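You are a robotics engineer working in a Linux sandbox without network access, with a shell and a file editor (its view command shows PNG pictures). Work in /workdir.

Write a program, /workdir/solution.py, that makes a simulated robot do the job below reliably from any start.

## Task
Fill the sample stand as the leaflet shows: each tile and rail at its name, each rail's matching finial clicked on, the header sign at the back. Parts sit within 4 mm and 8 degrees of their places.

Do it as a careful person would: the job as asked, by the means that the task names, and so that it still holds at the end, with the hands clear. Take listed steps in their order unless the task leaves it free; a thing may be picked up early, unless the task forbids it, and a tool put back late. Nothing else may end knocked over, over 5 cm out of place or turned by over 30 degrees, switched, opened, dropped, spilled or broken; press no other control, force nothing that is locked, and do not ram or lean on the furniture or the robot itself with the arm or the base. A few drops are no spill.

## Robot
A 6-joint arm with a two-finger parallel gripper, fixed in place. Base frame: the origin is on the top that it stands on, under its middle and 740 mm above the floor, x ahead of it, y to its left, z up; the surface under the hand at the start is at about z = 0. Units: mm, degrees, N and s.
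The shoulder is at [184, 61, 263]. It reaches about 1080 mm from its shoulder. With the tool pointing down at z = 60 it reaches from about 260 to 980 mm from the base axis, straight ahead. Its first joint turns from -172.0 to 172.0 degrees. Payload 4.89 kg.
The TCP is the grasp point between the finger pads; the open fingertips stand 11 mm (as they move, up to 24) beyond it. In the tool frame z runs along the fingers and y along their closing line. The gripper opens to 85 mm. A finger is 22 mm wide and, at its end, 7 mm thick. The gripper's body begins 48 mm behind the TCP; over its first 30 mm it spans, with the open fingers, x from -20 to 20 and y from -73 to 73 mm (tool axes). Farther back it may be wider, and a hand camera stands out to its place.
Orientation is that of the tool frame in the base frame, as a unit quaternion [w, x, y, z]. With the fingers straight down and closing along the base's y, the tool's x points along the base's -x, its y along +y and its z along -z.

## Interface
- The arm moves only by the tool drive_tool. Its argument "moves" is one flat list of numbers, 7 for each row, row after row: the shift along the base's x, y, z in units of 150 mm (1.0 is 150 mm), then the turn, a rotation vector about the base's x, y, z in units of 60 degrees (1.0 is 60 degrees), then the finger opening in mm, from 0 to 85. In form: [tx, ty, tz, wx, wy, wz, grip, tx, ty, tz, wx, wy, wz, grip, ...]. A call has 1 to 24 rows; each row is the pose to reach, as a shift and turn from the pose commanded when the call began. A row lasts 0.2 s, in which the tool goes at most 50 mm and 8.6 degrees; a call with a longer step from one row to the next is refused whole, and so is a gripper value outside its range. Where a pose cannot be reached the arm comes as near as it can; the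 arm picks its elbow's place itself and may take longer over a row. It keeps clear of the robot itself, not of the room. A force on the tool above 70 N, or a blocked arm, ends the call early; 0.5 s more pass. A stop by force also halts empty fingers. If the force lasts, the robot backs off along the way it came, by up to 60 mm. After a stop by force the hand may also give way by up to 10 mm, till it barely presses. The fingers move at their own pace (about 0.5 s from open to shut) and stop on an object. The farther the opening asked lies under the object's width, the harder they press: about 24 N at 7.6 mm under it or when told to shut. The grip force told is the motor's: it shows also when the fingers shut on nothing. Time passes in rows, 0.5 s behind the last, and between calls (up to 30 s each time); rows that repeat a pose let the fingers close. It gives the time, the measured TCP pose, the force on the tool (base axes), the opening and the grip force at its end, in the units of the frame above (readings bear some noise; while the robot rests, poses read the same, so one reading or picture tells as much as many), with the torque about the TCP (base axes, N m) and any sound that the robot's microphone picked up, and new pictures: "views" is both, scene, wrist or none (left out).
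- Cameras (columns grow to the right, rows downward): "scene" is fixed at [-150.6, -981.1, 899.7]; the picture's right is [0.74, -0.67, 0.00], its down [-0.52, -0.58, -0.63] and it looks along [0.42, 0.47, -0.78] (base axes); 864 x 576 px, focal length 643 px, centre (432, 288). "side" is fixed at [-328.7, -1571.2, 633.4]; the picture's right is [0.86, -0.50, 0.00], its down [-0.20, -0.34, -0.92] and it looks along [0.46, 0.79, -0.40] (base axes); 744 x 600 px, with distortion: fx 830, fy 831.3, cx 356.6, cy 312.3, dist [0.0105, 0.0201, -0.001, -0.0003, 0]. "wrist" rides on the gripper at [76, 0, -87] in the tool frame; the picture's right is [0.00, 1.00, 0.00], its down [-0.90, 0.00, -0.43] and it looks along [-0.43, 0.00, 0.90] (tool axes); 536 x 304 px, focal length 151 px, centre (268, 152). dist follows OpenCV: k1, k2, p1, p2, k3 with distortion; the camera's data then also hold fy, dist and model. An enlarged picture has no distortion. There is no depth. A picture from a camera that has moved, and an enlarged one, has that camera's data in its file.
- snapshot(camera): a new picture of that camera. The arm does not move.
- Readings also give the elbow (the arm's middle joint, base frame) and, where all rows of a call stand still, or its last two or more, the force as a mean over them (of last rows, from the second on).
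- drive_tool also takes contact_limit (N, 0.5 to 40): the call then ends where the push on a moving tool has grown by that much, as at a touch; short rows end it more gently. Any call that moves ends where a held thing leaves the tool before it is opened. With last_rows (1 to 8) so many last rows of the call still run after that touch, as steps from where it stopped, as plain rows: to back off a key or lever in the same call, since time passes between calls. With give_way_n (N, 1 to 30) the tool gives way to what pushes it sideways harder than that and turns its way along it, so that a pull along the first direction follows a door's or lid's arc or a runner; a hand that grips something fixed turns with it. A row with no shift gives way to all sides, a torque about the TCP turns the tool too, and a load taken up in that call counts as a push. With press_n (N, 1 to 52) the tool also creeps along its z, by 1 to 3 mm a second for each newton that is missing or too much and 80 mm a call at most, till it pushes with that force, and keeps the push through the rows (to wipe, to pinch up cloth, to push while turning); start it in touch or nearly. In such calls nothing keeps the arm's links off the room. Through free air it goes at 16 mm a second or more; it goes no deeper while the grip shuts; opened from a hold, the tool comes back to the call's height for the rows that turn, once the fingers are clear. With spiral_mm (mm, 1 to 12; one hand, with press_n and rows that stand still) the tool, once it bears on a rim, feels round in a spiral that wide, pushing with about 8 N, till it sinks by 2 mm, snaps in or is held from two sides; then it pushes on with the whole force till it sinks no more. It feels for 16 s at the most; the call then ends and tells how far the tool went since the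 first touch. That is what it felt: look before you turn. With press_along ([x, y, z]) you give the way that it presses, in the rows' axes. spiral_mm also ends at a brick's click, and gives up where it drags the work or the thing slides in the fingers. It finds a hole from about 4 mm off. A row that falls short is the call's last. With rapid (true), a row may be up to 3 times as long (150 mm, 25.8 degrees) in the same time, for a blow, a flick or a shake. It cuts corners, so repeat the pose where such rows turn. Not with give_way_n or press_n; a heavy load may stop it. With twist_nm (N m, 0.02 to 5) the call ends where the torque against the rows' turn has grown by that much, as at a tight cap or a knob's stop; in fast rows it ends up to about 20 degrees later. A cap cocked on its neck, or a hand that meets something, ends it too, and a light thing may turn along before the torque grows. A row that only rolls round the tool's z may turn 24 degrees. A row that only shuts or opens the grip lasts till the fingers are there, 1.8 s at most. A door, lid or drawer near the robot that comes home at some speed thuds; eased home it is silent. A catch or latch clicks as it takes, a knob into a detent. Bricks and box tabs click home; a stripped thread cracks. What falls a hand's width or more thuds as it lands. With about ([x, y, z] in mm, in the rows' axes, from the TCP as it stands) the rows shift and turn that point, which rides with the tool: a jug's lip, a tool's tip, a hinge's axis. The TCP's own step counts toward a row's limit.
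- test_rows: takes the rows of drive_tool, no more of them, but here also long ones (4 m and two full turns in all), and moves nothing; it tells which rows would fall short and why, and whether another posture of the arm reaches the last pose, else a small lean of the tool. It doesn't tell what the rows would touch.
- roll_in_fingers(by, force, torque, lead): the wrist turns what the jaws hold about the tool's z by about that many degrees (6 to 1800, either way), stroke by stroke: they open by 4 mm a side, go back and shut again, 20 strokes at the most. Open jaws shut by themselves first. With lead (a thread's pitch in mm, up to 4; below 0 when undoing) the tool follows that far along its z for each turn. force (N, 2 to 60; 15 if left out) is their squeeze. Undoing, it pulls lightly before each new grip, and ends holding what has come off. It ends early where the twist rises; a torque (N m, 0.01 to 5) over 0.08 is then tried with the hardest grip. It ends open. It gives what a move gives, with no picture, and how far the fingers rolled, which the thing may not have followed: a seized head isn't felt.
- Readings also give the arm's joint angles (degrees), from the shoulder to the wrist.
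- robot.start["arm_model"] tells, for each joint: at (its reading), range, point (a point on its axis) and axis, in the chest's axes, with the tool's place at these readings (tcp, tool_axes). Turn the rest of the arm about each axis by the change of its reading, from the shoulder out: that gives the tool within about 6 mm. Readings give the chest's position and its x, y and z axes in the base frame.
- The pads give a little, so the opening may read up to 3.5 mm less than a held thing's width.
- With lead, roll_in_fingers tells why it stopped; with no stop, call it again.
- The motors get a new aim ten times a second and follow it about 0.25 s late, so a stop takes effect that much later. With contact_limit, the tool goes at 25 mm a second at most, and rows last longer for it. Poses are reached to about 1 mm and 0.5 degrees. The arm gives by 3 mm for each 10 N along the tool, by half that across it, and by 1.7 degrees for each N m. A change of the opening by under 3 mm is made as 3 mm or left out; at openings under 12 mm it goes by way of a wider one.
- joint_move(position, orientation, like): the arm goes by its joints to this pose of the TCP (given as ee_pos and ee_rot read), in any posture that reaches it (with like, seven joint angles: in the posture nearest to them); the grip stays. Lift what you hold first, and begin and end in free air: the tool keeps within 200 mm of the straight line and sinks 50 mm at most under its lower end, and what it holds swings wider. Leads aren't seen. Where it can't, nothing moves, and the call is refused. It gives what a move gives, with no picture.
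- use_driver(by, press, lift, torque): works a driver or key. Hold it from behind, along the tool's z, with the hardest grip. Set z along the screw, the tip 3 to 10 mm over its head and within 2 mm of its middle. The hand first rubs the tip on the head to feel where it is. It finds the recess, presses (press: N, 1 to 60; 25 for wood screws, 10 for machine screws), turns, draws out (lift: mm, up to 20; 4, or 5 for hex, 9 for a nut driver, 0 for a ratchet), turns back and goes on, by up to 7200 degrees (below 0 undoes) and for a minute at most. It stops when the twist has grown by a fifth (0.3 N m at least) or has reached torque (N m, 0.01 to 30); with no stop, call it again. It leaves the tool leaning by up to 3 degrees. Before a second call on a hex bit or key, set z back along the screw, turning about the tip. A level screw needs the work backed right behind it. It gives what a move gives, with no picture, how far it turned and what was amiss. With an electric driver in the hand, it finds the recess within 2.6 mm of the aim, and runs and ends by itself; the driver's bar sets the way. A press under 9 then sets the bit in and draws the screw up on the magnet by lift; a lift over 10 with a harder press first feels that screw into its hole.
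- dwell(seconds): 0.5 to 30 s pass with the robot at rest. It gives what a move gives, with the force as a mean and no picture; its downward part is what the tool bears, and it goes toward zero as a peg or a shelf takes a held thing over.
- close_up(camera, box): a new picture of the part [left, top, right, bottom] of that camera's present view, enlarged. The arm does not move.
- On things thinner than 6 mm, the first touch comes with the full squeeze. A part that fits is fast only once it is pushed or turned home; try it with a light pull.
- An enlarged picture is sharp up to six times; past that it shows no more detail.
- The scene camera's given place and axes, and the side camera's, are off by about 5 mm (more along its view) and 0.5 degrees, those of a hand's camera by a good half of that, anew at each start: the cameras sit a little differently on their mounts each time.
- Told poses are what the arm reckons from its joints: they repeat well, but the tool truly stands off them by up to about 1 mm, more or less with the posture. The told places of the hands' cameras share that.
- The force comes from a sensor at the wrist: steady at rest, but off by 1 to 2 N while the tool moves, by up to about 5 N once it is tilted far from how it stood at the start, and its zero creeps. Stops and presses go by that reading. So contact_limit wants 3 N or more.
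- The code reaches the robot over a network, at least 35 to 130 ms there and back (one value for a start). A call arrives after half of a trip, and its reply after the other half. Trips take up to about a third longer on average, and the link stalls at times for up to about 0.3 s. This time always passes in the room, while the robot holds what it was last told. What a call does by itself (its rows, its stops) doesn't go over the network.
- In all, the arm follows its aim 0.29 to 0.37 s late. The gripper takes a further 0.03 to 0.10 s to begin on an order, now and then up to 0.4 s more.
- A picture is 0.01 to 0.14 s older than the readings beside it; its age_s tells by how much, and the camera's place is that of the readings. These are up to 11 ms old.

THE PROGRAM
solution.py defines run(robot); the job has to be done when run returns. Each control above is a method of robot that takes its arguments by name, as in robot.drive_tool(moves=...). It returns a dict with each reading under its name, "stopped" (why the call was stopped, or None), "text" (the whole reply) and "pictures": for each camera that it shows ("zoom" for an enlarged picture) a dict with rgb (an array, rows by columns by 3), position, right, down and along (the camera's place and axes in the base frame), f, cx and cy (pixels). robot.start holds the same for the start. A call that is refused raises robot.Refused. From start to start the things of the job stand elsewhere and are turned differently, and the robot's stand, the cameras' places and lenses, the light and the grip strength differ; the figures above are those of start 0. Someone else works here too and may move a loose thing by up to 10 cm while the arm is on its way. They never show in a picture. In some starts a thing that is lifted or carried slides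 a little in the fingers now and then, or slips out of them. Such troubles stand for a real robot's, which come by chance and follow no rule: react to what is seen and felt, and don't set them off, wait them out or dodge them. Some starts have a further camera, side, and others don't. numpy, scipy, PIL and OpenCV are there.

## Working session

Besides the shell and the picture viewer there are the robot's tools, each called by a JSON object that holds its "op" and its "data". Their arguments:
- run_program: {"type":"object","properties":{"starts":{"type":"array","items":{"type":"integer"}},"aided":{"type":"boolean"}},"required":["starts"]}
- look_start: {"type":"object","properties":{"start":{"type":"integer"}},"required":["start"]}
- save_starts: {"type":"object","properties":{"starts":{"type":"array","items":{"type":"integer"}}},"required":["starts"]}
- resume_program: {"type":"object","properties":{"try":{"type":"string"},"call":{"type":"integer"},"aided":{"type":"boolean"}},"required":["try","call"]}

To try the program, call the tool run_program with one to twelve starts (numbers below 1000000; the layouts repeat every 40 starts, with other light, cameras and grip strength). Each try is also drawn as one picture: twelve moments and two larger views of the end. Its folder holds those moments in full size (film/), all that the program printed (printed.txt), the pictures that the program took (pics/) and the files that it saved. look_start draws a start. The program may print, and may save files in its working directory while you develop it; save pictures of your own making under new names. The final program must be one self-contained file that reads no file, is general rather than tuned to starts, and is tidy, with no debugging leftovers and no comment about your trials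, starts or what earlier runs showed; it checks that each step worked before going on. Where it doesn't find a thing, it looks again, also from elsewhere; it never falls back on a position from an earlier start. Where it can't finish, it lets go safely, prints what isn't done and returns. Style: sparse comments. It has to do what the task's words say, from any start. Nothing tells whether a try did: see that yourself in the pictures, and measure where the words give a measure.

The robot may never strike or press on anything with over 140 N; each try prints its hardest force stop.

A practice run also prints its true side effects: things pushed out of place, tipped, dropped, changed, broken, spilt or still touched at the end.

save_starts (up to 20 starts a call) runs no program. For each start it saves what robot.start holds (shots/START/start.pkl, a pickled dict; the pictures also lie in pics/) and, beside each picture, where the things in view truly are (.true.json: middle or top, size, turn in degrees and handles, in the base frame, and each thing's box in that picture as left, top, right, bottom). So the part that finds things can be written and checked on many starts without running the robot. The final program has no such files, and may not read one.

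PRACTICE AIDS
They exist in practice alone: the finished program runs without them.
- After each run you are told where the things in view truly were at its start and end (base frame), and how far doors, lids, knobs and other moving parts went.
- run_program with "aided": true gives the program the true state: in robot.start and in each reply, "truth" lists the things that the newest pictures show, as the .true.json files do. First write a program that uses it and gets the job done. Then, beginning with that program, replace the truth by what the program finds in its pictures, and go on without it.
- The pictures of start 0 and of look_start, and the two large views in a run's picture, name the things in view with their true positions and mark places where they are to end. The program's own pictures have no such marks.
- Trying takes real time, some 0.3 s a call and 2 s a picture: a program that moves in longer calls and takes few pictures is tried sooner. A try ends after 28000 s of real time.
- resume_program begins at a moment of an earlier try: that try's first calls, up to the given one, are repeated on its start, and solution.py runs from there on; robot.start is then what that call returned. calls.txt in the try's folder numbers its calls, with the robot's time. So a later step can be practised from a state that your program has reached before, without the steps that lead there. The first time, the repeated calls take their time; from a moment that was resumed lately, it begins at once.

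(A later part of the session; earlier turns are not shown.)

```bash
cd /workdir; cat src/e_job.py
```

```text
# ---------------------------------------------------------------- handling

PAD = grid(np.arange(-10.5, 11), [0], -np.arange(.5, 30))
HOVER = 27
PATIENCE = 7200  # s


def pinches(shape):
    """Where a part can be held: a frame whose y is the closing line, the width there, and the bearing surface.

    That is given as its extent sideways, up and down, and the least area that the pads have to cover.
    """
    for side in (0, 90, 180, 270):
        across, up = (shape.height, shape.width) if side % 180 else (shape.width, shape.height)
        base = frame(shape.middle, (0, side, 0))
        for spin in range(0, 360, 15):
            if isinstance(shape, Plate) and spin % 180 == 0:
                yield base @ flat(0, 0, spin, up / 2 - 11), shape.thickness, (25, 11, 40, 200)
            elif isinstance(shape, Plate) and spin % 90 == 0 and across < 78:
                yield base @ flat(0, 0, spin, 12), across, (shape.thickness / 2, 15, 40, 15)
            elif shape is RAIL and side % 180 == 0:
                yield base @ flat(0, 0, spin, 26), shape.width, (2, 14, 40, 50)
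                yield base @ flat(0, 0, spin, 10), shape.width, (2, 30, 40, 50)
            elif shape is FINIAL and side % 180 == 0:
                yield base @ flat(0, 0, spin), shape.width, (3, 3, 3, 32)


def hugs(finial):
    """Pinches across both the ball and the collar, for a finial that lies too cramped for the others."""
    for heading in range(0, 360, 15):
        pinch = inv(finial.pose) @ flat(*finial.middle[:2], heading, finial.middle[2])
        extra = max(18.3 * abs(pinch[2, 1]) + 12 * norm(pinch[:2, 1]) - 13.5, 0)
        yield pinch @ frame((0, -np.sign(pinch[2, 1]) * extra / 2, 0)), FINIAL.width + extra, (3, 3, 3, 32)


def levelled(part):
    """The part's pose; a round one is spun about its axis until its y lies level."""
    pose = part.pose
    if isinstance(part.shape, Plate) or pose[2, 2] > .99:
        return pose
    return pose @ flat(0, 0, np.degrees(np.arctan2(-pose[2, 1], -pose[2, 0])))


def crowding(room, least, value):
    """The value with a cost for passing close by something; None with less than the least room."""
    return None if room < least else (5 * max(0, 6 - room) + 40 * max(0, 1 - room), value)


def awkwardness(shape, grip, up):
    """A cost for a grip that leans and lies off to the side of the part's middle, with up in the part's axes."""
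    lean = angle(up, -grip[:3, 2])
    return np.inf if lean > 62 else lean + lean ** 2 / 40 + norm(np.cross(up, grip[:3, 3] - shape.middle)) / 2


def seats(part):
    holder, place = part.seat
    return [Thing(part.name, part.shape, frame(place, spin * UP), holder) for spin in SPINS[part.shape]]


def berths(part):
    """Sockets in the part's board, where it can be put down for a better grip; the sign also fits on end."""
    if not part.berth:
        return []
    (board, place), shape = part.berth, part.shape
    poses = [frame(place, spin * UP) for spin in SPINS[shape]]
    if shape is SIGN:
        poses += [pose @ frame(shape.width / 2 * UP, (0, side, 0)) @ frame(-shape.middle)
                  for pose in poses for side in (90, -90)]
    return [Thing(part.name, shape, pose, board) for pose in poses]


def base_of(socket):
    return socket.holder.holder or socket.holder


def up_of(socket):
    return socket.holder.pose[:3, 2]


def height_over(socket, part):
    return (part.middle - socket.middle) @ up_of(socket)


def mouth_of(socket):
    """The middle of the socket's opening."""
    bottom = ((socket.hull - socket.middle) @ up_of(socket)).min()
    return socket.middle + (bottom + DEPTH[socket.shape]) * up_of(socket)


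def turn_between(socket, part):
    return norm(turn_of(inv(socket.pose) @ part.pose))


def tool_over(socket, held, height):
    return frame(height * up_of(socket)) @ socket.pose @ inv(held)


class Job(Bench):
    def __init__(self, robot):
        super().__init__(robot)
        self.surveyed, self.clicked = False, set()

    def is_home(self, part):
        return part.holder is part.seat[0] and (part.shape is not FINIAL or part in self.clicked)

    def placings(self, part, held, width, sockets):
        """The sockets in which the hand has room to put the part, the best first."""
        options = [(strain(tool_over(socket, held, 0)) + 20 * (part.shape is not FINIAL and socket.local[0, 0] < .99), socket)
                   for socket in sockets]

        def refine(socket):
            tool = tool_over(socket, held, 0)
            poses = [tool, tool_over(socket, held, DEPTH[part.shape] + 20), backed(tool, 30)]
            return crowding(self.room(poses, max(width + 7, 15), part), -2, socket)

        return (socket for _, socket in cheapest(options, refine))

    def grasps(self, part, sockets, margin):
        """Ways to take the part for these sockets: its pose in the hand, the width and the opening; the best first."""
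        part.pose = pose = levelled(part)
        ups = {tuple(socket.local[2, :3].round()) for socket in sockets}
        righting = part.shape is FINIAL and not sockets

        def prospect(grip, width):
            if righting:
                up = UP if pose[2, 2] > -.3 else np.array([-1., 0., 0.])
                return min(awkwardness(FINIAL, grip, up), 300) + 20 * (width - FINIAL.width)
            leans = [awkwardness(part.shape, grip, np.array(up)) for up in ups]
            return min(leans) + 60 * (width > 30) if sockets else -30 * (width > 30)

        options, choices = [], itertools.chain(pinches(part.shape), hugs(part) if righting else ())
        for (pinch, width, surface), slant in itertools.product(choices, range(-90, 91, 15)):
            grip = pinch @ hand((0, 0, 0), 0, slant)
            tool, cost = pose @ grip, awkwardness(part.shape, grip, pose[2, :3]) + prospect(grip, width)
            if cost < np.inf:
                cost += strain(tool) - norm(lean_of(tool)) + 60 * abs(tool[2, 1]) - pinch[2, 3] / 2
                options.append((cost, (pinch, slant, width, surface)))

        def refine(option):
            pinch, slant, width, (across, above, below, least) = option
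            bites = []
            for bite, shift in itertools.product((10, 6, 3, 1.5, 0, -3, -5, -7, -8.5), (0, 4, -4, 7, -7)):
                tip = hand((0, 0, 0), 0, slant) @ frame((shift, 0, bite))
                x, _, z = apply(tip, PAD).T
                if ((abs(x) < across) & (z < above) & (z > -below)).sum() >= least:
                    held = inv(backed(pinch @ tip, fingertip(width)))
                    bites += [(6 * (10 - bite) + 5 * abs(shift) - spare / 7, (held, width, min(width + spare, 85)))
                              for spare in (14, 7)]
            return next(cheapest(bites, fits), None)

        def fits(grasp):
            held, width, opening = grasp
            tool = pose @ inv(held)
            room = self.room([tool], width, part)
            if room >= margin:
                room = min(room, self.room([tool, backed(tool, 20), backed(tool, 40)], opening))
            return crowding(room, margin, grasp)

        return (grasp for _, grasp in cheapest(options, refine))

    def plan(self, part):
        """The sockets to take the part to (none: the bare table), the grasp for that, and the way to it."""
        arm, aims = self.arm, [seats(part)]
        if part.holder is None:
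            aims += [sockets for sockets in [berths(part)] if sockets] + [[]]
        elif part.local[2, 2] < .5:
            aims.append([socket for socket in berths(part) if socket.local[2, 2] > .5])
        for margin, sockets in itertools.product((.8, -2), aims):
            for held, width, opening in itertools.islice(self.grasps(part, sockets, margin), 60):
                tool = part.pose @ inv(held)
                ends = (tool_over(socket, held, 0) for socket in self.placings(part, held, width, sockets))
                if not sockets or any(map(arm.reaches, itertools.islice(ends, 4))):
                    if path := self.way_to(backed(tool, 40), opening, [tool]):
                        return sockets, (held, width, opening), path
        part.missed.append(part.middle)
        raise Trouble('there is no way to take it')

    def fetch(self, part, grasp, path):
        arm, (held, width, opening) = self.arm, grasp
        self.follow(path, opening)
        views = [arm.look(part.corners)]
        if part.holder:
            shown = fit(part, views, [1, 1.5, .4, .7, .3, .5], self.things)
        else:
            shown = fit(part, views, [1.5, 1.5, .3, .2, .2, 1], self.things, frame(part.middle))
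        if shown < .45:
            raise Trouble('it is not where it was')
        tool = part.pose @ inv(held)
        if not arm.move([backed(tool, 25), tool], touch=6) and norm((arm.pose - tool)[:3, 3]) < 3.5:
            arm.move([backed(arm.aim, fingertip(width) - fingertip(opening))])
        if not arm.stopped:
            arm.set_grip(0)
        if arm.grip or not (FINIAL.width if part.shape is FINIAL else width) - 3.6 < arm.opening < width + 2:
            part.missed += [part.middle] * bool(arm.opening < 1.5)
            arm.set_grip(opening)
            arm.move([backed(arm.aim, 45)])
            raise Trouble('the fingers did not get hold of it')
        arm.load, part.holder, part.local, width = part, arm, held, arm.opening
        self.follow([raised(arm.aim, DEPTH[part.shape] + 6)])
        if abs(arm.opening - width) > 1.2:
            arm.move([tool], touch=4)
            self.release(None, opening)
            raise Trouble('it slid to the fingertips')

    def sight(self, part, socket, reviewed):
        """Measure the held part and the socket in the same pictures.

        False where the part is not to be seen, or the socket's base neither now nor in a review.
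        """
        arm, base = self.arm, base_of(socket)
        points = np.vstack([part.corners, square(mouth_of(socket), 30)])
        views, former = [arm.look(points)], (base.pose, part.local)
        if fit(base, views, [1, 1, .4, .1, .1, .3], self.things) < .5:
            base.pose = former[0]
            if not reviewed:
                return False
        views += self.scene_view(base, points)
        if socket.holder is not base:
            fit(socket.holder, views, [.2, .2, .2, .7, .7, 0], self.things, socket.holder.pose @ frame((0, 0, 12)))
        axes = arm.pose @ frame((0, 0, fingertip(arm.opening) - 8))
        trials = [(fit(part, views, [1.5, .4, 2, .5, 2, .5], self.things, axes) + .04, part.local)]
        for slide in (0, 7, 14, 21) if trials[0][0] < .8 else ():
            part.pose = raised(arm.pose @ former[1], -slide)
            trials.append((fit(part, views, [4, .4, 4, 1, 7, 1], self.things, axes, jumps=2) - slide / 700, part.local))
        shown, part.local = max(trials, key=first)
        if shown < .45:
            part.local = former[1]
        return shown >= .45

    def approach(self, part, sockets):
        """Bring the held part over the best of the sockets, and give that."""
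        for socket in itertools.islice(self.placings(part, part.local, self.arm.opening, sockets), 20):
            over, home = (tool_over(socket, part.local, height) for height in (DEPTH[part.shape] + HOVER, 0))
            if path := self.way_to(over, self.arm.opening, [home]):
                self.follow(path)
                return socket
        raise Trouble('there is no way to its place')

    def insert(self, part, sockets):
        arm, depth = self.arm, DEPTH[part.shape]
        misses, reviewed = 0, False
        for _ in range(9):
            socket = self.approach(part, sockets)
            if not self.sight(part, socket, reviewed):
                self.review(base_of(socket))
                reviewed = True
                continue
            change = inv(arm.pose) @ tool_over(socket, part.local, depth + HOVER)
            if norm(change[:3, 3]) > 4 or norm(turn_of(change)) > 3:
                continue
            snaps = arm.snaps
            if part.shape is SIGN and socket.local[2, 2] > .5:
                self.sink_by_corner(part, socket, (0, 0, 1, -1)[misses % 4])
            else:
                self.sink(part, socket)
            if height_over(socket, part) >= 5:
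                self.sight(part, socket, reviewed)
            if height_over(socket, part) < 5 and (part.shape is not FINIAL or self.click(socket, snaps)):
                self.release(socket.holder)
                view = self.review(base_of(socket), 0, 45) if part.shape is SIGN else arm.look(part.corners)
                if not self.sits(part, socket, [view]):
                    raise Trouble('it does not sit in its socket')
                return
            misses, reviewed = misses + 1, False
            self.follow([frame((depth + HOVER - height_over(socket, part)) * up_of(socket)) @ arm.aim])
        raise Trouble('it does not go in')

    def sink(self, part, socket):
        arm, depth = self.arm, DEPTH[part.shape]
        over, home = (tool_over(socket, part.local, height) for height in (depth + 8, -5))
        arm.move([over, home], touch=5)
        if 5 < height_over(socket, part) < depth + 2:
            arm.move([home], touch=9)
        if depth - 6 < height_over(socket, part) < depth + 2:
            arm.feel(-up_of(socket))

    def sink_by_corner(self, part, socket, aside):
        """Dip one corner of the sign in, slide it to the slot's end, and let the other one down."""
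        arm, corner = self.arm, frame((SIGN.width / 2, 0, 0))

        def tool_at(along, across, height, tilt):
            return socket.pose @ corner @ frame((along, across, height), (0, tilt, 0)) @ inv(part.local @ corner)

        if arm.move([tool_at(-3, aside, 24, 3), tool_at(-3, aside, 11, 3)], touch=5):
            arm.move([tool_at(3, aside, 11, 3)], step=.8, touch=3.5)
            along = (inv(socket.pose @ corner) @ part.pose @ corner)[0, 3]
            if not arm.move([tool_at(along - .3, aside, 9, 1), tool_at(along - .6, aside, 5, 0)], touch=6):
                return
            arm.move([tool_at(along - .6, aside, -5, 0)], touch=5)

    def click(self, socket, snaps):
        """Press the held finial down until it is heard to snap."""
        arm, start = self.arm, self.arm.aim
        for push in range(7, 24, 3):
            if arm.snaps > snaps or norm(arm.force) > 36:
                break
            arm.move([frame(-push * up_of(socket)) @ start], step=3)
        if arm.snaps > snaps:
            self.clicked.add(arm.load)
        arm.move([start])
        return arm.snaps > snaps

    def release(self, holder, opening=15):
        self.arm.let_go(holder)
        self.arm.set_grip(max(self.arm.opening + 7, opening))
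        self.follow([backed(self.arm.aim, 40)])

    def sits(self, part, socket, views):
        """Whether the views, or in doubt closer ones, show the part in the socket; if so, that is its place now."""
        trial = Thing(part.name, part.shape, socket.local, socket.holder)
        others = [thing for thing in self.things if thing is not part]
        spread = np.array([.5, .5, 1.2, 1.5, 1.5, .4 * isinstance(part.shape, Plate)])
        axes = frame(mouth_of(socket), turn_of(socket.holder.pose))
        surplus = fit(trial, views, spread, others, axes) - .5
        if -.25 < surplus < 0:
            trial.local = socket.local
            surplus = fit(trial, self.close_views(trial), spread + [.5, .5, 0, 0, 0, 0], others, axes) - .4
        height = height_over(socket, trial)
        if surplus < 0 or height > 3.5:
            return False
        self.place(part, raised(trial.local, -height), trial.holder)
        return True

    def oddness(self, view, points):
        """How unlike the bare table the view looks at each point."""
        beside = apply(self.stand.pose, STAND.patches[(STAND.patches[:, 3:] == TABLE).all(1), :3])
        beside = beside[view.sees(beside + UP, self.things)]
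        table = np.median(tones(view.sample(view.project(beside))), 0) if len(beside) else tones(TABLE)
        pixels = view.project(points)
        return np.minimum(off_colour(tones(view.sample(pixels)), table) + ~view.within(pixels), 1)

    def bare_spots(self):
        """Places on the table with nothing on or near them, each with a cost."""
        arm, centre = self.arm, self.stand.middle * [1, 1, 0]
        views = [arm.view(arm.cameras['scene'], 'scene'), arm.look(square(centre, 450), 'scene')]
        spots = centre + grid(np.arange(-400, 401, 40), np.arange(-400, 401, 40), [0])
        around = spots[:, None] + grid(np.arange(-100, 101, 10), np.arange(-100, 101, 10), [0])
        odd = np.min([self.oddness(view, around) for view in views], 0).max(1)
        others = [thing for thing in self.things if thing is not arm.load]
        crowded = 140 - np.min([gap(apply(inv(thing.pose), spots), thing.shape.solids) for thing in others], 0)
        off_reach = np.maximum(abs(norm((spots - SHOULDER)[:, :2]) - 560) - 110, 0)
        costs = 300 * odd + 2 * np.maximum(crowded, 0) + off_reach + (norm(spots - centre) + norm(spots - arm.load.middle)) / 10
        return [(-1000 * merit, spot) for spot, merit in peaks(spots, -costs / 1000, 4, 70)]

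    def lay_down(self, part):
        """Put the held part on the bare table: as flat as the hand allows, but a finial on its foot or else its side."""
        arm, options = self.arm, []
        others = [thing for thing in self.things if thing is not part]
        for (cost, spot), heading, lean in itertools.product(self.bare_spots(), range(0, 360, 30), range(-45, 46, 15)):
            tool = hand(spot, heading, lean)
            tool = raised(tool, 1 - self.swept([tool], arm.opening, True)[:, 2].min())
            pose = tool @ part.local
            middle, axis = apply(pose, part.shape.middle), pose[:3, 2]
            next_hand = hand(middle, np.degrees(np.arctan2(axis[1], axis[0])), -45)
            cost += strain(tool) / 2 + 4 * middle[2] + max(45 - leeway(next_hand), 0)
            cost -= gaps(backed(next_hand, 150)[None, :3, 3], others, 70)[0]
            if part.shape is FINIAL:
                cost += np.interp(angle(axis, UP), [0, 45, 85, 110, 132, 180], [0, 350, 120, 300, 240, 350])
            options.append((cost, tool))
        for _, tool in itertools.islice(cheapest(options, lambda tool: (0, tool)), 40):
            if path := self.way_to(raised(tool, 30), arm.opening, [tool]):
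                self.follow(path)
                arm.move([raised(tool, -3)], touch=4)
                return self.release(None)
        raise Trouble('there is nowhere to put it down')

    def transfer(self, part):
        """Move the part once: to its seat, or where no grasp allows that, to its berth or the bare table."""
        sockets, grasp, path = self.plan(part)
        try:
            self.fetch(part, grasp, path)
            if sockets:
                self.insert(part, sockets)
        finally:
            if self.arm.load:
                self.lay_down(part)

    def recheck(self, part):
        """After a mishap, see where the holders stand and whether the part sits in one of them."""
        self.lose(part)
        for sockets in (seats(part), berths(part)):
            if sockets and part.local is not None and norm(sockets[0].middle - part.middle) < 160:
                socket = min(sockets, key=lambda socket: turn_between(socket, part))
                if self.sits(part, socket, [self.review(base_of(socket), 0, 45)]):
                    return

    def mount(self, part):
        mishap = False
        for _ in range(12):
            try:
                if mishap:
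                    self.recheck(part)
                mishap = False
                if self.is_home(part) or self.arm.clock > PATIENCE:
                    return
                if part.holder is None and not self.find(part):
                    return print(f'{part.name}: it is not to be found')
                for socket in seats(part) + berths(part):
                    if norm(socket.middle - part.middle) < 3 and turn_between(socket, part) < 9:
                        part.attach(socket.holder)
                if not self.is_home(part):
                    self.transfer(part)
            except (Trouble, self.arm.robot.Refused) as trouble:
                print(f'{part.name}: {trouble}')
                mishap = True
                if self.arm.load:
                    raise

    def inspect(self):
        """Check from two sides that all that was mounted still sits in its seat; a finial speaks for its rail."""
        views, bearing = [self.review(self.stand, turn, 45) for turn in (40, -20)], []
        for part in filter(self.is_home, reversed(self.parts)):
            socket = min(seats(part), key=lambda socket: turn_between(socket, part))
            if part in bearing or self.sits(part, socket, views):
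                bearing.append(part.holder)
            else:
                self.recheck(part)

    def do(self):
        self.survey()
        self.surveyed = True
        for _ in range(3):
            for part in self.parts:
                if part.shape is not FINIAL or self.is_home(part.seat[0]):
                    self.mount(part)
            self.inspect()
            if all(map(self.is_home, self.parts)):
                return

    def stand_clear(self):
        """Set down whatever is still held, right where it is, and lift the hand away."""
        arm = self.arm
        if arm.load:
            arm.move([raised(arm.aim, 15 - arm.aim[2, 3])], touch=4)
            self.release(None)
        arm.move(self.way_up(arm.aim, 200, arm.opening) or [at_least(arm.aim, 200)])


def run(robot):
    job = Job(robot)
    for step in (job.do, job.stand_clear):
        try:
            step()
        except Exception as trouble:
            print(f'Given up: {trouble}')
    left = [part.name for part in job.parts if not job.is_home(part)] if job.surveyed else ['all parts']
    print('Not in place: ' + ', '.join(left) if left else 'The stand is filled.')
```

```bash
cd /workdir; cat src/b_vision.py; cat /tmp/t.py; cat dev/t_plan.py; cat dev/hooks.py | head -120
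```

```text
# ---------------------------------------------------------------- vision

class View:
    """A picture and the camera that took it. mount holds that camera's calibrated correction."""

    def __init__(self, picture, told, mount, tool, opening):
        self.told, self.mount, self.tool, self.opening = told, mount, tool, opening
        self.f, self.centre = picture['f'], np.array([picture['cx'], picture['cy']]) - .5
        self.rgb = cv2.GaussianBlur(np.asarray(picture['rgb'], np.float32), (0, 0), .7)
        self.size = np.array(self.rgb.shape[1::-1])

    @property
    def pose(self):
        return self.told @ self.mount.pose

    @property
    def eye(self):
        return self.pose[:3, 3]

    def project(self, points):
        local = apply(inv(self.pose), points)
        return self.centre + self.f * local[..., :2] / np.maximum(local[..., 2:], 1e-3)

    def within(self, pixels, margin=3):
        return ((pixels > margin) & (pixels < self.size - 1 - margin)).all(-1)

    def sample(self, pixels, image=None):
        image = self.rgb if image is None else image
        where = np.clip(pixels, -9, 9999).astype(np.float32).reshape(-1, 2)
        count = len(where)
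        where = np.vstack([where, np.zeros((1024 - count % 1024, 2), np.float32)]).reshape(-1, 1024, 2)
        values = cv2.remap(image, where, None, cv2.INTER_LINEAR, borderMode=cv2.BORDER_REPLICATE)
        return values.reshape(-1, 3)[:count].reshape(*pixels.shape[:-1], 3)

    def obstacles(self, things):
        """The hand and the things, each as the way into its frame and its solids."""
        riding = norm(self.eye - self.tool[:3, 3]) < 150
        return [(inv(self.tool), gripper(self.opening)[:-1 if riding else None])] + [
            (inv(thing.pose), thing.shape.solids) for thing in things]

    def sees(self, points, others=()):
        seen = self.within(self.project(points), 4)
        for back, solids in self.obstacles(others):
            seen[seen] = ~shaded(apply(back, points[seen]), apply(back, self.eye), solids)
        return seen


class Trace:
    """A thing's expected edges in one view, with the picture's contrast across each of them."""

    def __init__(self, shape, pose, view, others=()):
        edges = shape.edges(apply(inv(pose), view.eye))
        points, tangents = apply(pose, edges[:, :3]), edges[:, 3:] @ pose[:3, :3].T
        keep = view.sees(points, others) & (norm(np.cross(tangents, unit(points - view.eye))) > .15)
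        self.view, self.points, tangents = view, points[keep], tangents[keep]
        self.pixels = view.project(self.points)
        self.along = unit(view.project(self.points + .1 * tangents) - self.pixels)
        self.across = self.along[:, ::-1] * [1, -1]
        moved = [view.project(self.points + .1 * axis) - self.pixels for axis in np.eye(3)]
        self.rate = np.stack([(m * self.across).sum(1) * 10 for m in moved], 1)
        self.scale = norm(self.rate)

    def jacobian(self, axes):
        """Pixels across the edge for each mm and degree that the points move about the frame axes."""
        lever = np.radians(np.cross(self.points - axes[:3, 3], self.rate))
        return np.hstack([self.rate @ axes[:3, :3], lever @ axes[:3, :3]])

    def contrast(self, reach):
        """Offsets in half pixels up to reach, and the strength of an edge (0 to 1) at each."""
        offsets = np.arange(-2 * reach - 1, 2 * reach + 2) / 2
        lines = self.pixels[:, None] + offsets[:, None] * self.across[:, None]
        colours = sum(self.view.sample(lines + k * self.along[:, None]) for k in (-2, -.7, .7, 2)) / 4
        slope = norm(colours[:, 2:] - colours[:, :-2]) / (colours.mean((1, 2))[:, None] + 30)
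        return offsets[1:-1], slope / (slope + .08)

    def nearest(self, width):
        """Each edge's offset to the likeliest contrast peak within about width pixels, and its strength."""
        offsets, strength = self.contrast(int(2 * np.max(width, initial=1)) + 2)
        left, middle, right = strength[:, :-2], strength[:, 1:-1], strength[:, 2:]
        peaks = middle * (middle >= left) * (middle > right)
        best = np.argmax(peaks * np.exp(-.5 * (offsets[1:-1] / width[:, None]) ** 2), 1)
        rows = np.arange(len(best))
        a, b, c = left[rows, best], middle[rows, best], right[rows, best]
        shift = np.clip((a - c) / np.minimum(a - 2 * b + c, -1e-6) / 4, -.25, .25)
        return offsets[1:-1][best] + shift, peaks[rows, best]

    def hits(self):
        tolerance = np.maximum(.7, .3 * self.scale)
        offset, strength = self.nearest(1.5 * tolerance)
        return (abs(offset) < tolerance) & (strength > .25)


def hits(thing, views, others=()):
    """Which of the thing's expected edges the pictures show."""
    others = [other for other in others if other is not thing]
    traces = [Trace(thing.shape, thing.pose, view, others) for view in views]
    return np.concatenate([trace.hits() for trace in traces if len(trace.points)] + [np.zeros(0, bool)])


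def support(thing, views, others=()):
    shown = hits(thing, views, others)
    return shown.sum() / (len(shown) + 4)


def coverage(block, view, others):
    """Like support, but low where little of the block is in view."""
    shown = hits(block, [view], others)
    return shown.sum() / max(len(shown), .4 * len(block.shape.lines))


def best_jump(traces, jacobians, spread, random):
    """The change of pose, within about twice spread, that lays most edges on contrast."""
    jacobian = np.vstack(jacobians) * spread
    reach = int(min(3 * norm(jacobian).max() + 4, 70))
    strength = np.vstack([trace.contrast(reach)[1] for trace in traces]).astype(np.float32)
    strength -= cv2.blur(strength, (25, 1))
    rows = np.arange(len(strength))[::1 + len(strength) // 400]
    best, typical = np.zeros(len(spread)), np.median(norm(jacobian))
    slides = np.kron(np.eye(len(spread))[spread > 1e-3], np.linspace(-3, 3, 81)[:, None])
    for size in (1, .5, .25, .12, .06):
        soft = cv2.GaussianBlur(strength, (0, 0), max(.5, .4 * size * typical), sigmaY=.01)
        for steps in (size * random.normal(size=(1200, len(spread))), slides):
            trials = np.vstack([best, best + steps])
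            cells = np.clip(np.rint(2 * (trials @ jacobian[rows].T + reach)), 0, 4 * reach).astype(int)
            best = trials[np.argmax(soft[rows, cells].mean(1) - .002 * (trials ** 2).sum(1))]
    return best * spread


def fit(thing, views, spread, others=(), axes=None, mount_spread=None, jumps=1):
    """Move the thing's pose onto the pictures' edges, and return its support.

    spread is the doubt in mm and degrees about axes (default: its own axes at its middle).
    With mount_spread the camera's mount is calibrated along with it.
    """
    others = [other for other in others if other is not thing]
    axes = thing.pose @ frame(thing.shape.middle) if axes is None else axes
    mount = views[0].mount
    first_pose, first_mount = thing.pose, mount.pose
    spread = np.maximum(np.r_[spread, np.zeros(6) if mount_spread is None else mount_spread], 1e-4)
    change, random = np.zeros(12), np.random.default_rng(0)
    for width in [None] * jumps + [3, 2, 1.4, 1, 1]:
        members = [thing] + [other for other in others if other.holder is thing and width is None]
        traces = [Trace(member.shape, member.pose, view, [other for other in others + [thing] if other is not member])
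                  for member in members for view in views]
        traces = [trace for trace in traces if len(trace.points)]
        if sum(len(trace.points) for trace in traces) < 12:
            return 0.
        jacobians = [np.hstack([t.jacobian(axes @ frame(change[:3])), -t.jacobian(t.view.pose)]) for t in traces]
        if width is None:
            change += best_jump(traces, jacobians, spread / (3 if change.any() else 1), random)
        else:
            normal, pull = np.diag(spread ** -2), -change / spread ** 2
            for trace, jacobian in zip(traces, jacobians):
                noise = np.hypot(.35, .12 * trace.scale)
                offset, strength = trace.nearest(2 * width * noise)
                weight = strength / (2 * noise) ** 2 / (1 + (offset / (width * noise)) ** 2) ** 1.5
                normal += jacobian.T @ (weight[:, None] * jacobian)
                pull += jacobian.T @ (weight * offset)
            change += np.linalg.solve(normal, pull)
        thing.pose = axes @ frame(change[:3], change[3:6]) @ inv(axes) @ first_pose
        if mount_spread is not None:
            mount.pose = first_mount @ frame(change[6:9], change[9:])
    return support(thing, views, others)


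def tones(rgb):
    """Brightness and two hues, on a log scale so that a colour cast only shifts them."""
    r, g, b = np.moveaxis(np.log(np.asarray(rgb, np.float32) + 8), -1, 0)
    return np.stack([(r + g + b) / 5, 2 * (r - g), 1.5 * (g - b)], -1)


def likeness(shape, places, view, blur):
    """How well the view's colours correlate with the shape's patches at each place (x, y, yaw)."""
    scale = view.f / norm(view.eye - [*places[:, :2].mean(0), 0])
    image = cv2.GaussianBlur(tones(view.rgb), (0, 0), max(.5, blur * scale))
    wanted = tones(shape.patches[:, 3:])
    wanted -= wanted.mean(0)
    scores = np.zeros(len(places))
    for yaw in np.unique(places[:, 2]):
        rows = np.flatnonzero(places[:, 2] == yaw)
        points = apply(flat(0, 0, yaw), shape.patches[:, :3]) + places[rows, None] * [1, 1, 0]
        pixels = view.project(points)
        seen = view.within(pixels)[..., None]
        found = view.sample(pixels, image)
        found = (found - (found * seen).sum(1, keepdims=True) / (seen.sum(1, keepdims=True) + 1e-6)) * seen
        energy = (found ** 2).sum((1, 2)) + .02 * len(wanted)
        scores[rows] = (found * wanted).sum((1, 2)) / np.sqrt(energy * (wanted ** 2).sum())
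    return scores


def peaks(places, scores, count, apart):
    """The best places that differ by more than apart in some coordinate."""
    found, scores = [], scores.copy()
    while len(found) < count and scores.max(initial=-9) > -9:
        best = np.argmax(scores)
        found.append((places[best], scores[best]))
        offset = places - places[best]
        offset[:, 2] = wrap(offset[:, 2])
        scores[(abs(offset) <= apart).all(1)] = -9
    return found


def spot(shape, views, centre, radius, count, others=()):
    """The likeliest poses of a block within radius of centre, where none of the others stands."""
    def score(places, blur):
        return sum(np.maximum(likeness(shape, places, view, blur), 0) ** 2 for view in views)

    steps = np.arange(-radius, radius + 1, 16)
    spots = grid(centre[0] + steps, centre[1] + steps, [5])
    spots = spots[norm(spots[:, :2] - centre[:2]) <= radius]
    for other in others:
        spots = spots[gap(apply(inv(other.pose), spots), other.shape.solids) > (15 if shape is LEAFLET else 65)]
    places = np.vstack([spots * [1, 1, 0] + [0, 0, yaw] for yaw in range(0, 360, 10)])
    found = []
    for place, _ in peaks(places, score(places, 6), count + 2, (50, 50, 30)):
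        near = place + grid(np.arange(-20, 21, 4), np.arange(-20, 21, 4), np.arange(-10, 11, 2))
        scores = score(near, 3)
        found.append((scores.max(), flat(*near[np.argmax(scores)])))
    return [pose for _, pose in sorted(found, key=first, reverse=True)[:count]]


def roundness(view, centres, radius):
    """How much the view looks like a metal ball at each centre: an outline, calm around it, a glint within."""
    sight = unit(centres - view.eye)
    a = unit(np.cross(sight, view.pose[:3, 1]))
    middle = view.project(centres)
    u, v = (view.project(centres + radius * axis) - middle for axis in (a, np.cross(sight, a)))
    t = np.linspace(0, 2 * np.pi, 20, endpoint=False)[:, None]
    spokes = np.cos(t) * u[:, None] + np.sin(t) * v[:, None]
    inner, outer, far = (view.sample(middle[:, None] + k * spokes) for k in (.8, 1.15, 1.5))

    def contrast(p, q, half=.12):
        step = norm(p - q) / ((p + q).mean(-1) / 2 + 30)
        return step / (step + half)

    size = int(np.median(norm(u))) | 1
    around = cv2.dilate(cv2.erode(view.rgb, np.ones((size, 1))), np.ones((size, 1)))
    around = np.maximum(around, cv2.dilate(cv2.erode(view.rgb, np.ones((1, size))), np.ones((1, size))))
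    glint = cv2.dilate(contrast(view.rgb, around, .8), np.ones((size, size)))
    return (contrast(inner, outer) - contrast(outer, far)).mean(1) + .4 * view.sample(middle, cv2.merge([glint] * 3))[:, 0]


def ball_guesses(views, centre, half, things):
    """Poses round the centre at which the views show something like a finial; the likeliest first."""
    steps = np.arange(-half, half, 2.5)
    holders = [thing for thing in things if thing.shape in HOLDERS]
    points = relief(centre[:2] + grid(steps, steps), holders, 13) + 3 * UP
    points = points[gaps(points, things) > 8]
    seen = [view.sees(points, things) for view in views]
    scores = sum(roundness(view, points, 13.5) * mask for view, mask in zip(views, seen)) / (sum(seen) + .3)
    found = []
    for point, score in peaks(points, scores, 12, 16):
        ball = Thing('ball', BALL, frame(point - BALL.middle))
        found.append((score + fit(ball, views, [1.5, 1.5, 3, 0, 0, 0], things), ball.pose))
    return sorted(found, key=first, reverse=True)


def contours(rgb, valid):
    """The strength (0 to 1) of the edges in each of eight directions."""
    image, (y, x), slopes = np.log(np.float32(rgb) + 20), np.mgrid[-4:5, -4:5], []
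    for t in np.arange(8) * np.pi / 8:
        across, along = x * np.cos(t) + y * np.sin(t), y * np.cos(t) - x * np.sin(t)
        kernel = across * np.exp(-across ** 2 / 1.3 - along ** 2 / 9)
        slopes.append(norm(cv2.filter2D(image, -1, kernel / (kernel * across).sum())))
    slopes = np.dstack(slopes)
    slopes = np.maximum(slopes - np.roll(slopes, 4, 2) - .008, 0)
    return slopes / (slopes + .03) * cv2.erode(np.uint8(valid), np.ones((5, 5)))[..., None]


class Changes:
    """Half-size maps of what is new in a view, as against the known things and the earlier views of the same spots.

    odds tells where the tone is more like the wanted one than like what was there, edges where there are new edges.
    """

    def __init__(self, view, tone, things, earlier):
        self.view, size = view, view.size[::-1] // 2
        pixels = 2 * grid(*map(range, size))[:, ::-1]
        rays = unit(np.c_[(pixels - view.centre) / view.f, np.ones(len(pixels))]) @ view.pose[:3, :3].T
        depths = [entry(apply(back, view.eye), rays @ back[:3, :3].T, solids) for back, solids in view.obstacles(things)]
        depths = np.array(depths + [view.eye[2] / np.maximum(-rays[:, 2], .1)])
        plain = np.array([False] + [thing.shape in HOLDERS for thing in things] + [True])[depths.argmin(0)].reshape(size)
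        self.depth = depths.min(0).reshape(size)
        points = view.eye + rays.reshape(*size, 3) * (self.depth[..., None] - 1)
        rgb, levels = cv2.pyrDown(view.rgb)[:size[0], :size[1]], np.rint(points[..., 2] / 4)
< truncated lines 286-356 >
...es + np.float32(self.shape.core[::2] - self.shape.middle) @ axes
                total += .4 * areas[sight] * changes.read(face, -1).mean(1)
        return total / len(self.maps)

    def merit(self, pose):
        return self.score(apply(pose, [self.shape.middle]), pose[None, :3, :3], 1)[0]

    def first_trials(self, low, high, sockets, random, count):
        """Places and turns: mostly where the views show something new, and also askew in the sockets."""
        points = random.uniform(low, high, (20 * count, 3))
        odds = -points[:, 2] / 80
        for changes in self.maps:
            changes.soften(8 * self.size)
            changes.soft[..., 0] = changes.soft[..., :8].max(2) + changes.soft[..., -1] * (self.shape is not FINIAL)
            odds += 4 / len(self.maps) * changes.read(apply(inv(changes.view.pose), points), 0)
        odds = np.exp(odds - 20 * (gaps(points, self.things) < .4 * self.shape.thickness))
        places = random.choice(points, count, p=odds / odds.sum())
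        angles = random.uniform([0, -60, 0], [360, 150, 360], (count, 3)).clip(0, [360, 90, 360])
        angles[::2, 2] = 0
        turns = Rotation.from_euler('ZXY', angles, degrees=True).as_matrix()
        for index, (pose, tilt) in enumerate(itertools.product(sockets, np.linspace(-45, 45, 91))):
            place = self.shape.middle + random.uniform([-15, 0, 0], [15, 0, 20])
            askew = pose @ (frame(place, (0, tilt, 0)) if isinstance(self.shape, Plate) else frame(self.shape.middle))
            places[index], turns[index] = askew[:3, 3], askew[:3, :3]
        return places, turns

    def guesses(self, low, high, count, sockets=()):
        """The likeliest poses with their middles about within these bounds, each with its merit."""
        random = np.random.default_rng(0)
        places, turns = self.first_trials(low, high, sockets, random, count)
        scores, cell = self.score(places, turns, 7), (high - low)[0] / 5
        for keep, spread in ((600, 12), (300, 9), (200, 7), (120, 5), (60, 4), (40, 3), (24, 2), (15, 1)):
            crowds = collections.defaultdict(itertools.count)
            order = sorted(np.argsort(-scores), key=lambda index: next(crowds[tuple(places[index, :2] // cell)]) >= keep // 5)
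            best = np.repeat(order[:keep], count // keep)
            noise = random.normal(size=(count, 6)) * spread * (random.random((count, 6)) < .5)
            places = places[best] + noise[:, :3] * self.size
            turns = Rotation.from_rotvec(noise[:, 3:] * 2 / self.size, degrees=True).as_matrix() @ turns[best]
            scores = self.score(places, turns, .6 * spread)
            best = scores.reshape(keep, -1).argmax(1) + np.arange(keep) * (count // keep)
            places, turns, scores = places[best], turns[best], scores[best]
        found = []
        for place, turn in zip(places, turns):
            trial = Thing('trial', self.shape, frame(place, turn_of(turn)) @ frame(-self.shape.middle))
            shown = fit(trial, self.views, 3 * [2 * self.size] + 3 * [3 / self.size], self.things, jumps=2)
            found.append((shown / 2 + self.merit(trial.pose), trial.pose))
        return sorted(found, key=first, reverse=True)

    def attitudes(self, middle):
        """Poses of a finial with its ball at the middle and its collar wherever there is room; the likeliest first."""
        found = []
        for bearing, tilt in [(0, 0), *grid(range(0, 360, 15), [25, 45, 65, 83, 100, 117, 133, 160])]:
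            pose = frame(middle, (0, 0, bearing)) @ frame(turn=(0, tilt, 0)) @ frame(-FINIAL.middle)
            if gaps(apply(pose, FINIAL.hull[:8]), self.things).min() > -3:
                found.append(pose)
        return sorted(found, key=self.merit, reverse=True)


def off_colour(found, wanted):
    return norm((found - wanted) * [.5, 1, 1])


def colour(thing, views, others):
    """The tones that the views show inside the thing's outline."""
    points = apply(thing.pose, thing.shape.core)
    others = [other for other in others if other is not thing]
    found = np.vstack([tones(view.sample(view.project(points))) for view in views])
    seen = np.concatenate([view.sees(points, others) for view in views])
    return np.median(found[seen] if seen.sum() > 4 else found, 0)
exec(open('/workdir/dev/t_plan.py').read().split("if __name__")[0])
for run,i,pose in (('19:50',79,None),('19:56',172,frame((403,-504.8,14.6),swing(UP,np.array([.43,-.88,.18])))@frame(-FINIAL.middle)),('19:60',92,None),('19:60',97,None),('19:56',88,None),('19:56',93,None),('19:56',101,None),('19:57',194,None)):
    L=load(run); e=L[i]; th=getthings(L[i-2]); j=fakejob(th); by={t.name:t for t in th}; p=by[e['scan'][0]]
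    p.pose=e['fits'][-1][2] if pose is None else pose; p.seat=(by[p.name.split()[0]+' rail'],FINIAL_SEAT)
    j.arm.aim=e['tool']; t0=time.time()
    try:
        so,(held,w,o),path=j.plan(p); tool=p.pose@inv(held)
        print(run,i,round(angle(p.pose[:3,2],UP)),p.middle,'->',so[0].holder.name if so else 'table',round(w,1),round(o),'beta',round(angle(-inv(held)[:3,2],UP)),'lean',lean_of(tool),'room',round(j.room([tool],w,p),1),round(time.time()-t0,1),'s')
        if not so:
            a=j.arm; a.load=p; a.pose=a.aim=raised(tool,16); a.opening=27; p.holder=a; p.local=held
            sc=[x for x in L[:i] if x['camera']=='scene']
            a.cameras={'scene':None}; a.view=lambda *x:getview(sc[0]); a.look=lambda *x:getview([x for x in L if x['camera']=='scene'][-1])
            s=pickle.load(open(f'/workdir/shots/{int(run[3:])%40}/start.pkl','rb'))
            j.follow=lambda path:None; a.move=lambda path,**k:setattr(a,'pose',raised(path[-1],3)); j.release=lambda h:None
            j.lay_down(p); print('    laid',p.middle,round(angle(p.pose[:3,2],UP)),p.pose[:3,2],'lean',lean_of(a.pose),round(time.time()-t0,1),'s')
    except Trouble as e: print(run,i,e,round(time.time()-t0,1),'s')
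exec(open('/workdir/dev/lib.py').read())
class FakeArm:
    load=None; opening=85; grip=85
    def __init__(s): s.aim=hand((450,-200,250),-90); s.lens=frame((76,0,-87))
    def reaches(s,*path): return strain(path[-1])<np.inf
    def shortfalls(s,path): return [i for i,p in enumerate(path) if leeway(p)<0]
def fakejob(things):
    j=Job.__new__(Job); j.arm=FakeArm(); j.things=things; j.floor=45; j.clicked=set()
    for t in things:
        if t.shape is STAND: j.stand=t
        if t.shape is TILE_BOARD: j.tile_board=t
        if t.shape is RAIL_BOARD: j.rail_board=t
    return j
if __name__=='__main__':
  L=load('10:54'); th=getthings(L[60]); j=fakejob(th); by={t.name:t for t in th}
  def show(p):
    t0=time.time()
    try:
        so,(held,w,o),path=j.plan(p); tool=p.pose@inv(held)
        print(p.name,'->',so[0].holder.name if so else 'table',w,o,'tcp in part',inv(held)[:3,3],inv(held)[:3,2],'lean',lean_of(tool),'room',round(j.room([tool],w,p),1),round(time.time()-t0,1),'s')
    except Trouble as e: print(p.name,e,round(time.time()-t0,1),'s')
  def lying(p,x,y,yaw,tilt=90,z=None):
    p.holder=None; p.local=flat(x,y,yaw)@frame(turn=(tilt,0,0))@frame(-p.shape.middle); p.local=raised(p.local,-p.hull[:,2].min()+(z or 0))
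  p=by['red tile']; p.seat=(j.stand,TILE_SEATS[4]); p.berth=(j.tile_board,TILE_BERTHS[0])
  for yaw in (0,90,180,270): lying(p,520,-100,yaw); show(p)
  lying(p,520,-180,0); show(p)
  p=by['header sign']; p.seat=(j.stand,SIGN_SEAT); p.berth=(j.tile_board,SIGN_BERTH)
  for yaw in (0,90): lying(p,620,-50,yaw); show(p)
  p.holder=j.tile_board; p.local=berths(p)[2].local; show(p)
  p.local=berths(p)[0].local; show(p)
  p=by['brass rail']; p.seat=(j.stand,RAIL_SEATS[2]); p.berth=(j.rail_board,RAIL_BERTHS[0])
  for yaw in (0,90,180,270): lying(p,420,-120,yaw); show(p)
  j.things.remove(p)
  p=Thing('copper finial',FINIAL); p.seat=(by['copper rail'],FINIAL_SEAT); j.things.append(p)
  p.local=frame((326.6,-287,8.7),(0,53,0)); show(p)
  p.local=frame((420,-120,0)); show(p)
  lying(p,420,-120,30,86); show(p)
  p.local=frame((900,200,0)); show(p)


# ======== development hooks
import pickle, time, traceback, sys
np.set_printoptions(precision=2, suppress=True, linewidth=170)
LOG, T0 = [], time.time()
STATE = {}
def _desc(p): return f'{p[:3,3]} yaw {yaw_of(p):.1f} up {np.degrees(np.arcsin(np.clip(p[:2,2],-1,1)))} {p[2,2]:.2f}'
def say(*a): print(f"[{STATE.get('clock',0):.0f}]", *a)
def _shape(s): return [k for k, x in globals().items() if x is s][0]
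def _truth(name):
    words = name.split()
    for t in STATE.get('truth') or []:
        if all(w in t['name'] for w in words): return f"TRUE {t['centre']} yaw {t['yaw']} tilt {t['tilt']}"
_fit = fit
def fit(thing, views, spread, others=(), axes=None, mount_spread=None, jumps=1):
    before, mb = thing.pose, views[0].mount.pose
    s = _fit(thing, views, spread, others, axes, mount_spread, jumps)
    caller = sys._getframe(1).f_code.co_name
    if not (caller == 'examine') and not (caller == 'trials') and caller not in ('ball_guesses', 'guesses'):
        d = inv(before) @ thing.pose
        m = f' mount {views[0].mount.pose[:3,3]} {turn_of(views[0].mount.pose)}' if mount_spread is not None else ''
        say(f' fit {caller} {thing.name} v{[v.index for v in views]} {s:.2f} d{d[:3,3]} {turn_of(d)}{m}')
        for v in views:
            LOG[v.index]['fits'].append((thing.name, _shape(thing.shape), thing.pose, v.mount.pose))
    return s
_view = Arm.view
def view(self, picture, camera):
    v = _view(self, picture, camera); v.index = len(LOG)
    job = STATE.get('job')
    LOG.append(dict(picture={k: picture[k] for k in ('f', 'cx', 'cy')}, jpg=cv2.imencode('.png', np.asarray(picture['rgb']))[1], told=v.told, mount=v.mount.pose, tool=v.tool, opening=v.opening, camera=camera, fits=[], who=sys._getframe(2).f_code.co_name,
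        things=[(t.name, _shape(t.shape), t.pose) for t in job.things] if job else [], clock=STATE.get('clock'), truth=STATE.get('truth')))
    return v
Arm.view = view
_read = Arm.read
def read(self, reply):
    _read(self, reply); STATE['clock'] = reply.get('clock', 0); STATE['text'] = ' | '.join(l for l in reply.get('text','').splitlines() if l.split(':')[0] not in ('clock','ee_pos','ee_rot','force','moment','opening','finger_force','joint angles','elbow','chest position','chest axes'))[:400]; STATE['truth'] = reply.get('truth') or STATE.get('truth'); STATE['q'] = reply.get('joint angles')
    if self.stopped: say('  stop:', self.stopped[:60], self.pose[:3, 3], 'F', self.force, 'o', self.opening)
    if reply.get('heard'): say('  HEARD', reply['heard'], 'F', self.force)
Arm.read = read
def _wrap(cls, name, show=None):
    f = getattr(cls, name)
    def g(self, *a, **k):
        r = f(self, *a, **k)
        if show: show(self, r, *a, **k)
        return r
    setattr(cls, name, g)
_wrap(Bench, 'confirm', lambda s, r, b, *a: say('located', b.name, r, _desc(b.pose)))
_wrap(Arm, 'feel', lambda s, r, d: say('FEEL', s.pose[:3, 3], s.force, STATE['text'][STATE['text'].find('the tool went'):][:70]))
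_wrap(Bench, 'calibrate', lambda s, r: say('calibrated', r, _desc(s.stand.pose), 'white', s.white))
def _survey(s, r):
    say('named', [f'{p.name} {p.local[:2, 3].round()} {p.tone - s.white}' for p in s.parts[:10]])
    if PEEK:
        s.overlook(s.parts[0].middle, 200, s.ahead + 180, 45); s.arm.look(s.parts[0].corners)
_wrap(Bench, 'survey', _survey)
PEEK = False
DROPS = []
PATIENCE = 2600
#SETTINGS
_approach = Job.approach
def approach(self, part, sockets):
    rnd = STATE.setdefault('rnd', np.random.default_rng(int(abs(self.stand.pose[0, 3]) * 1e4)))
    if 'drops' not in STATE:
        STATE['drops'] = []
        for kind in DROPS:
            names = [p.name for p in self.parts if kind in p.name]
            STATE['drops'].append(names[rnd.integers(len(names))])
    if part.name in STATE['drops']:
        STATE['drops'].remove(part.name)
        follow = self.follow
        def cut(path, opening=None):
            self.follow = follow
            poses = subdivide([self.arm.aim] + path, 20, 6)
            follow(poses[:1 + rnd.integers(len(poses))])
            say('FORCED DROP', part.name, part.middle)
            load, self.arm.load = self.arm.load, None
            self.arm.set_grip(self.arm.opening + 8); self.arm.drive([self.arm.aim] * 3)
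            self.arm.load = load
            self.arm.let_go(None)
            raise Trouble('it slipped out of the fingers (forced)')
        self.follow = cut
    return _approach(self, part, sockets)
Job.approach = approach
def _scan(s, r, part, centre, half):
    LOG[-1]['earlier'] = [(v.index, [(t.name, _shape(t.shape), t.pose) for t in th]) for v, th in s.earlier]
    LOG[-1]['scan'] = (part.name, _shape(part.shape), part.tone, centre, half)
    say('scan', part.name, len(LOG) - 1, centre, half, _truth(part.name), *[f'\n     {m:.2f} {apply(p, part.shape.middle)} {p[:3,2]}' for m, p in STATE['guesses'][:5]], '\n     kept', len(r))
_wrap(Bench, 'scan', _scan)
_wrap(Search, 'guesses', lambda s, r, *a: STATE.update(guesses=r))
_wrap(Search, 'merit', lambda s, r, *a: STATE.update(merit=round(r, 2)))
_wrap(Job, 'sink', lambda s, r, p, k: say('sunk to', round(height_over(k, p), 1)))
_wrap(Job, 'sink_by_corner', lambda s, r, p, k, a: say('sunk to', _desc(inv(k.pose) @ p.pose)))
_ball = ball_guesses
def ball_guesses(*a):
    STATE['guesses'] = _ball(*a); return STATE['guesses']
_wrap(Bench, 'go_round', lambda s, r, *a: STATE.update(views=r))
def _exam(s, r, p):
    for e in LOG[-3:]:
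        e['fits'].append((p.name, _shape(p.shape), p.pose, e['mount']))
    LOG[-1]['earlier'] = [(v.index, [(t.name, _shape(t.shape), t.pose) for t in th]) for v, th in s.earlier]
    LOG[-1]['scan'] = (p.name, _shape(p.shape), p.tone, p.middle, 20)
    say('examine', p.name, round(r, 2), len(LOG) - 1, 'merit', STATE.pop('merit', None), 'sup', round(support(p, STATE['views'], s.things), 2), p.middle, p.pose[:3, 2], _truth(p.name))
_wrap(Bench, 'examine', _exam)
def _plan(s, r, p):
    tool = p.pose @ inv(r[1][0])
    say('plan', p.name, 'to', r[0][0].holder.name if r[0] else 'table', 'width', r[1][1:], 'tcp in part', inv(r[1][0])[:3, 3], inv(r[1][0])[:3, 2], 'lean', lean_of(tool), 'roll', round(roll_of(tool)), 'room', round(s.room([tool], r[1][1], p), 1))
_wrap(Job, 'plan', _plan)
_wrap(Job, 'fetch', lambda s, r, p, *a: say('fetched', p.name, 'o', s.arm.opening))
_wrap(Job, 'sight', lambda s, r, p, k, v: say('sight', p.name, r, 'over seat', _desc(inv(k.pose) @ p.pose), 'lean', lean_of(s.arm.aim), 'roll', round(roll_of(s.arm.aim))))
_wrap(Job, 'sits', lambda s, r, p, k, v: say('sits', p.name, k.holder.name, r, _desc(inv(k.pose) @ p.pose) if r else '', _truth(p.name)))
_wrap(Job, 'lay_down', lambda s, r, p: say('laid down', p.name, p.middle, p.pose[:3, 2]))
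def _traced(name):
    f = getattr(Job, name)
    def g(self):
        try: return f(self)
        except Trouble: raise
        except Exception:
            print(traceback.format_exc()); raise
    setattr(Job, name, g)
_traced('do'); _traced('stand_clear')
```

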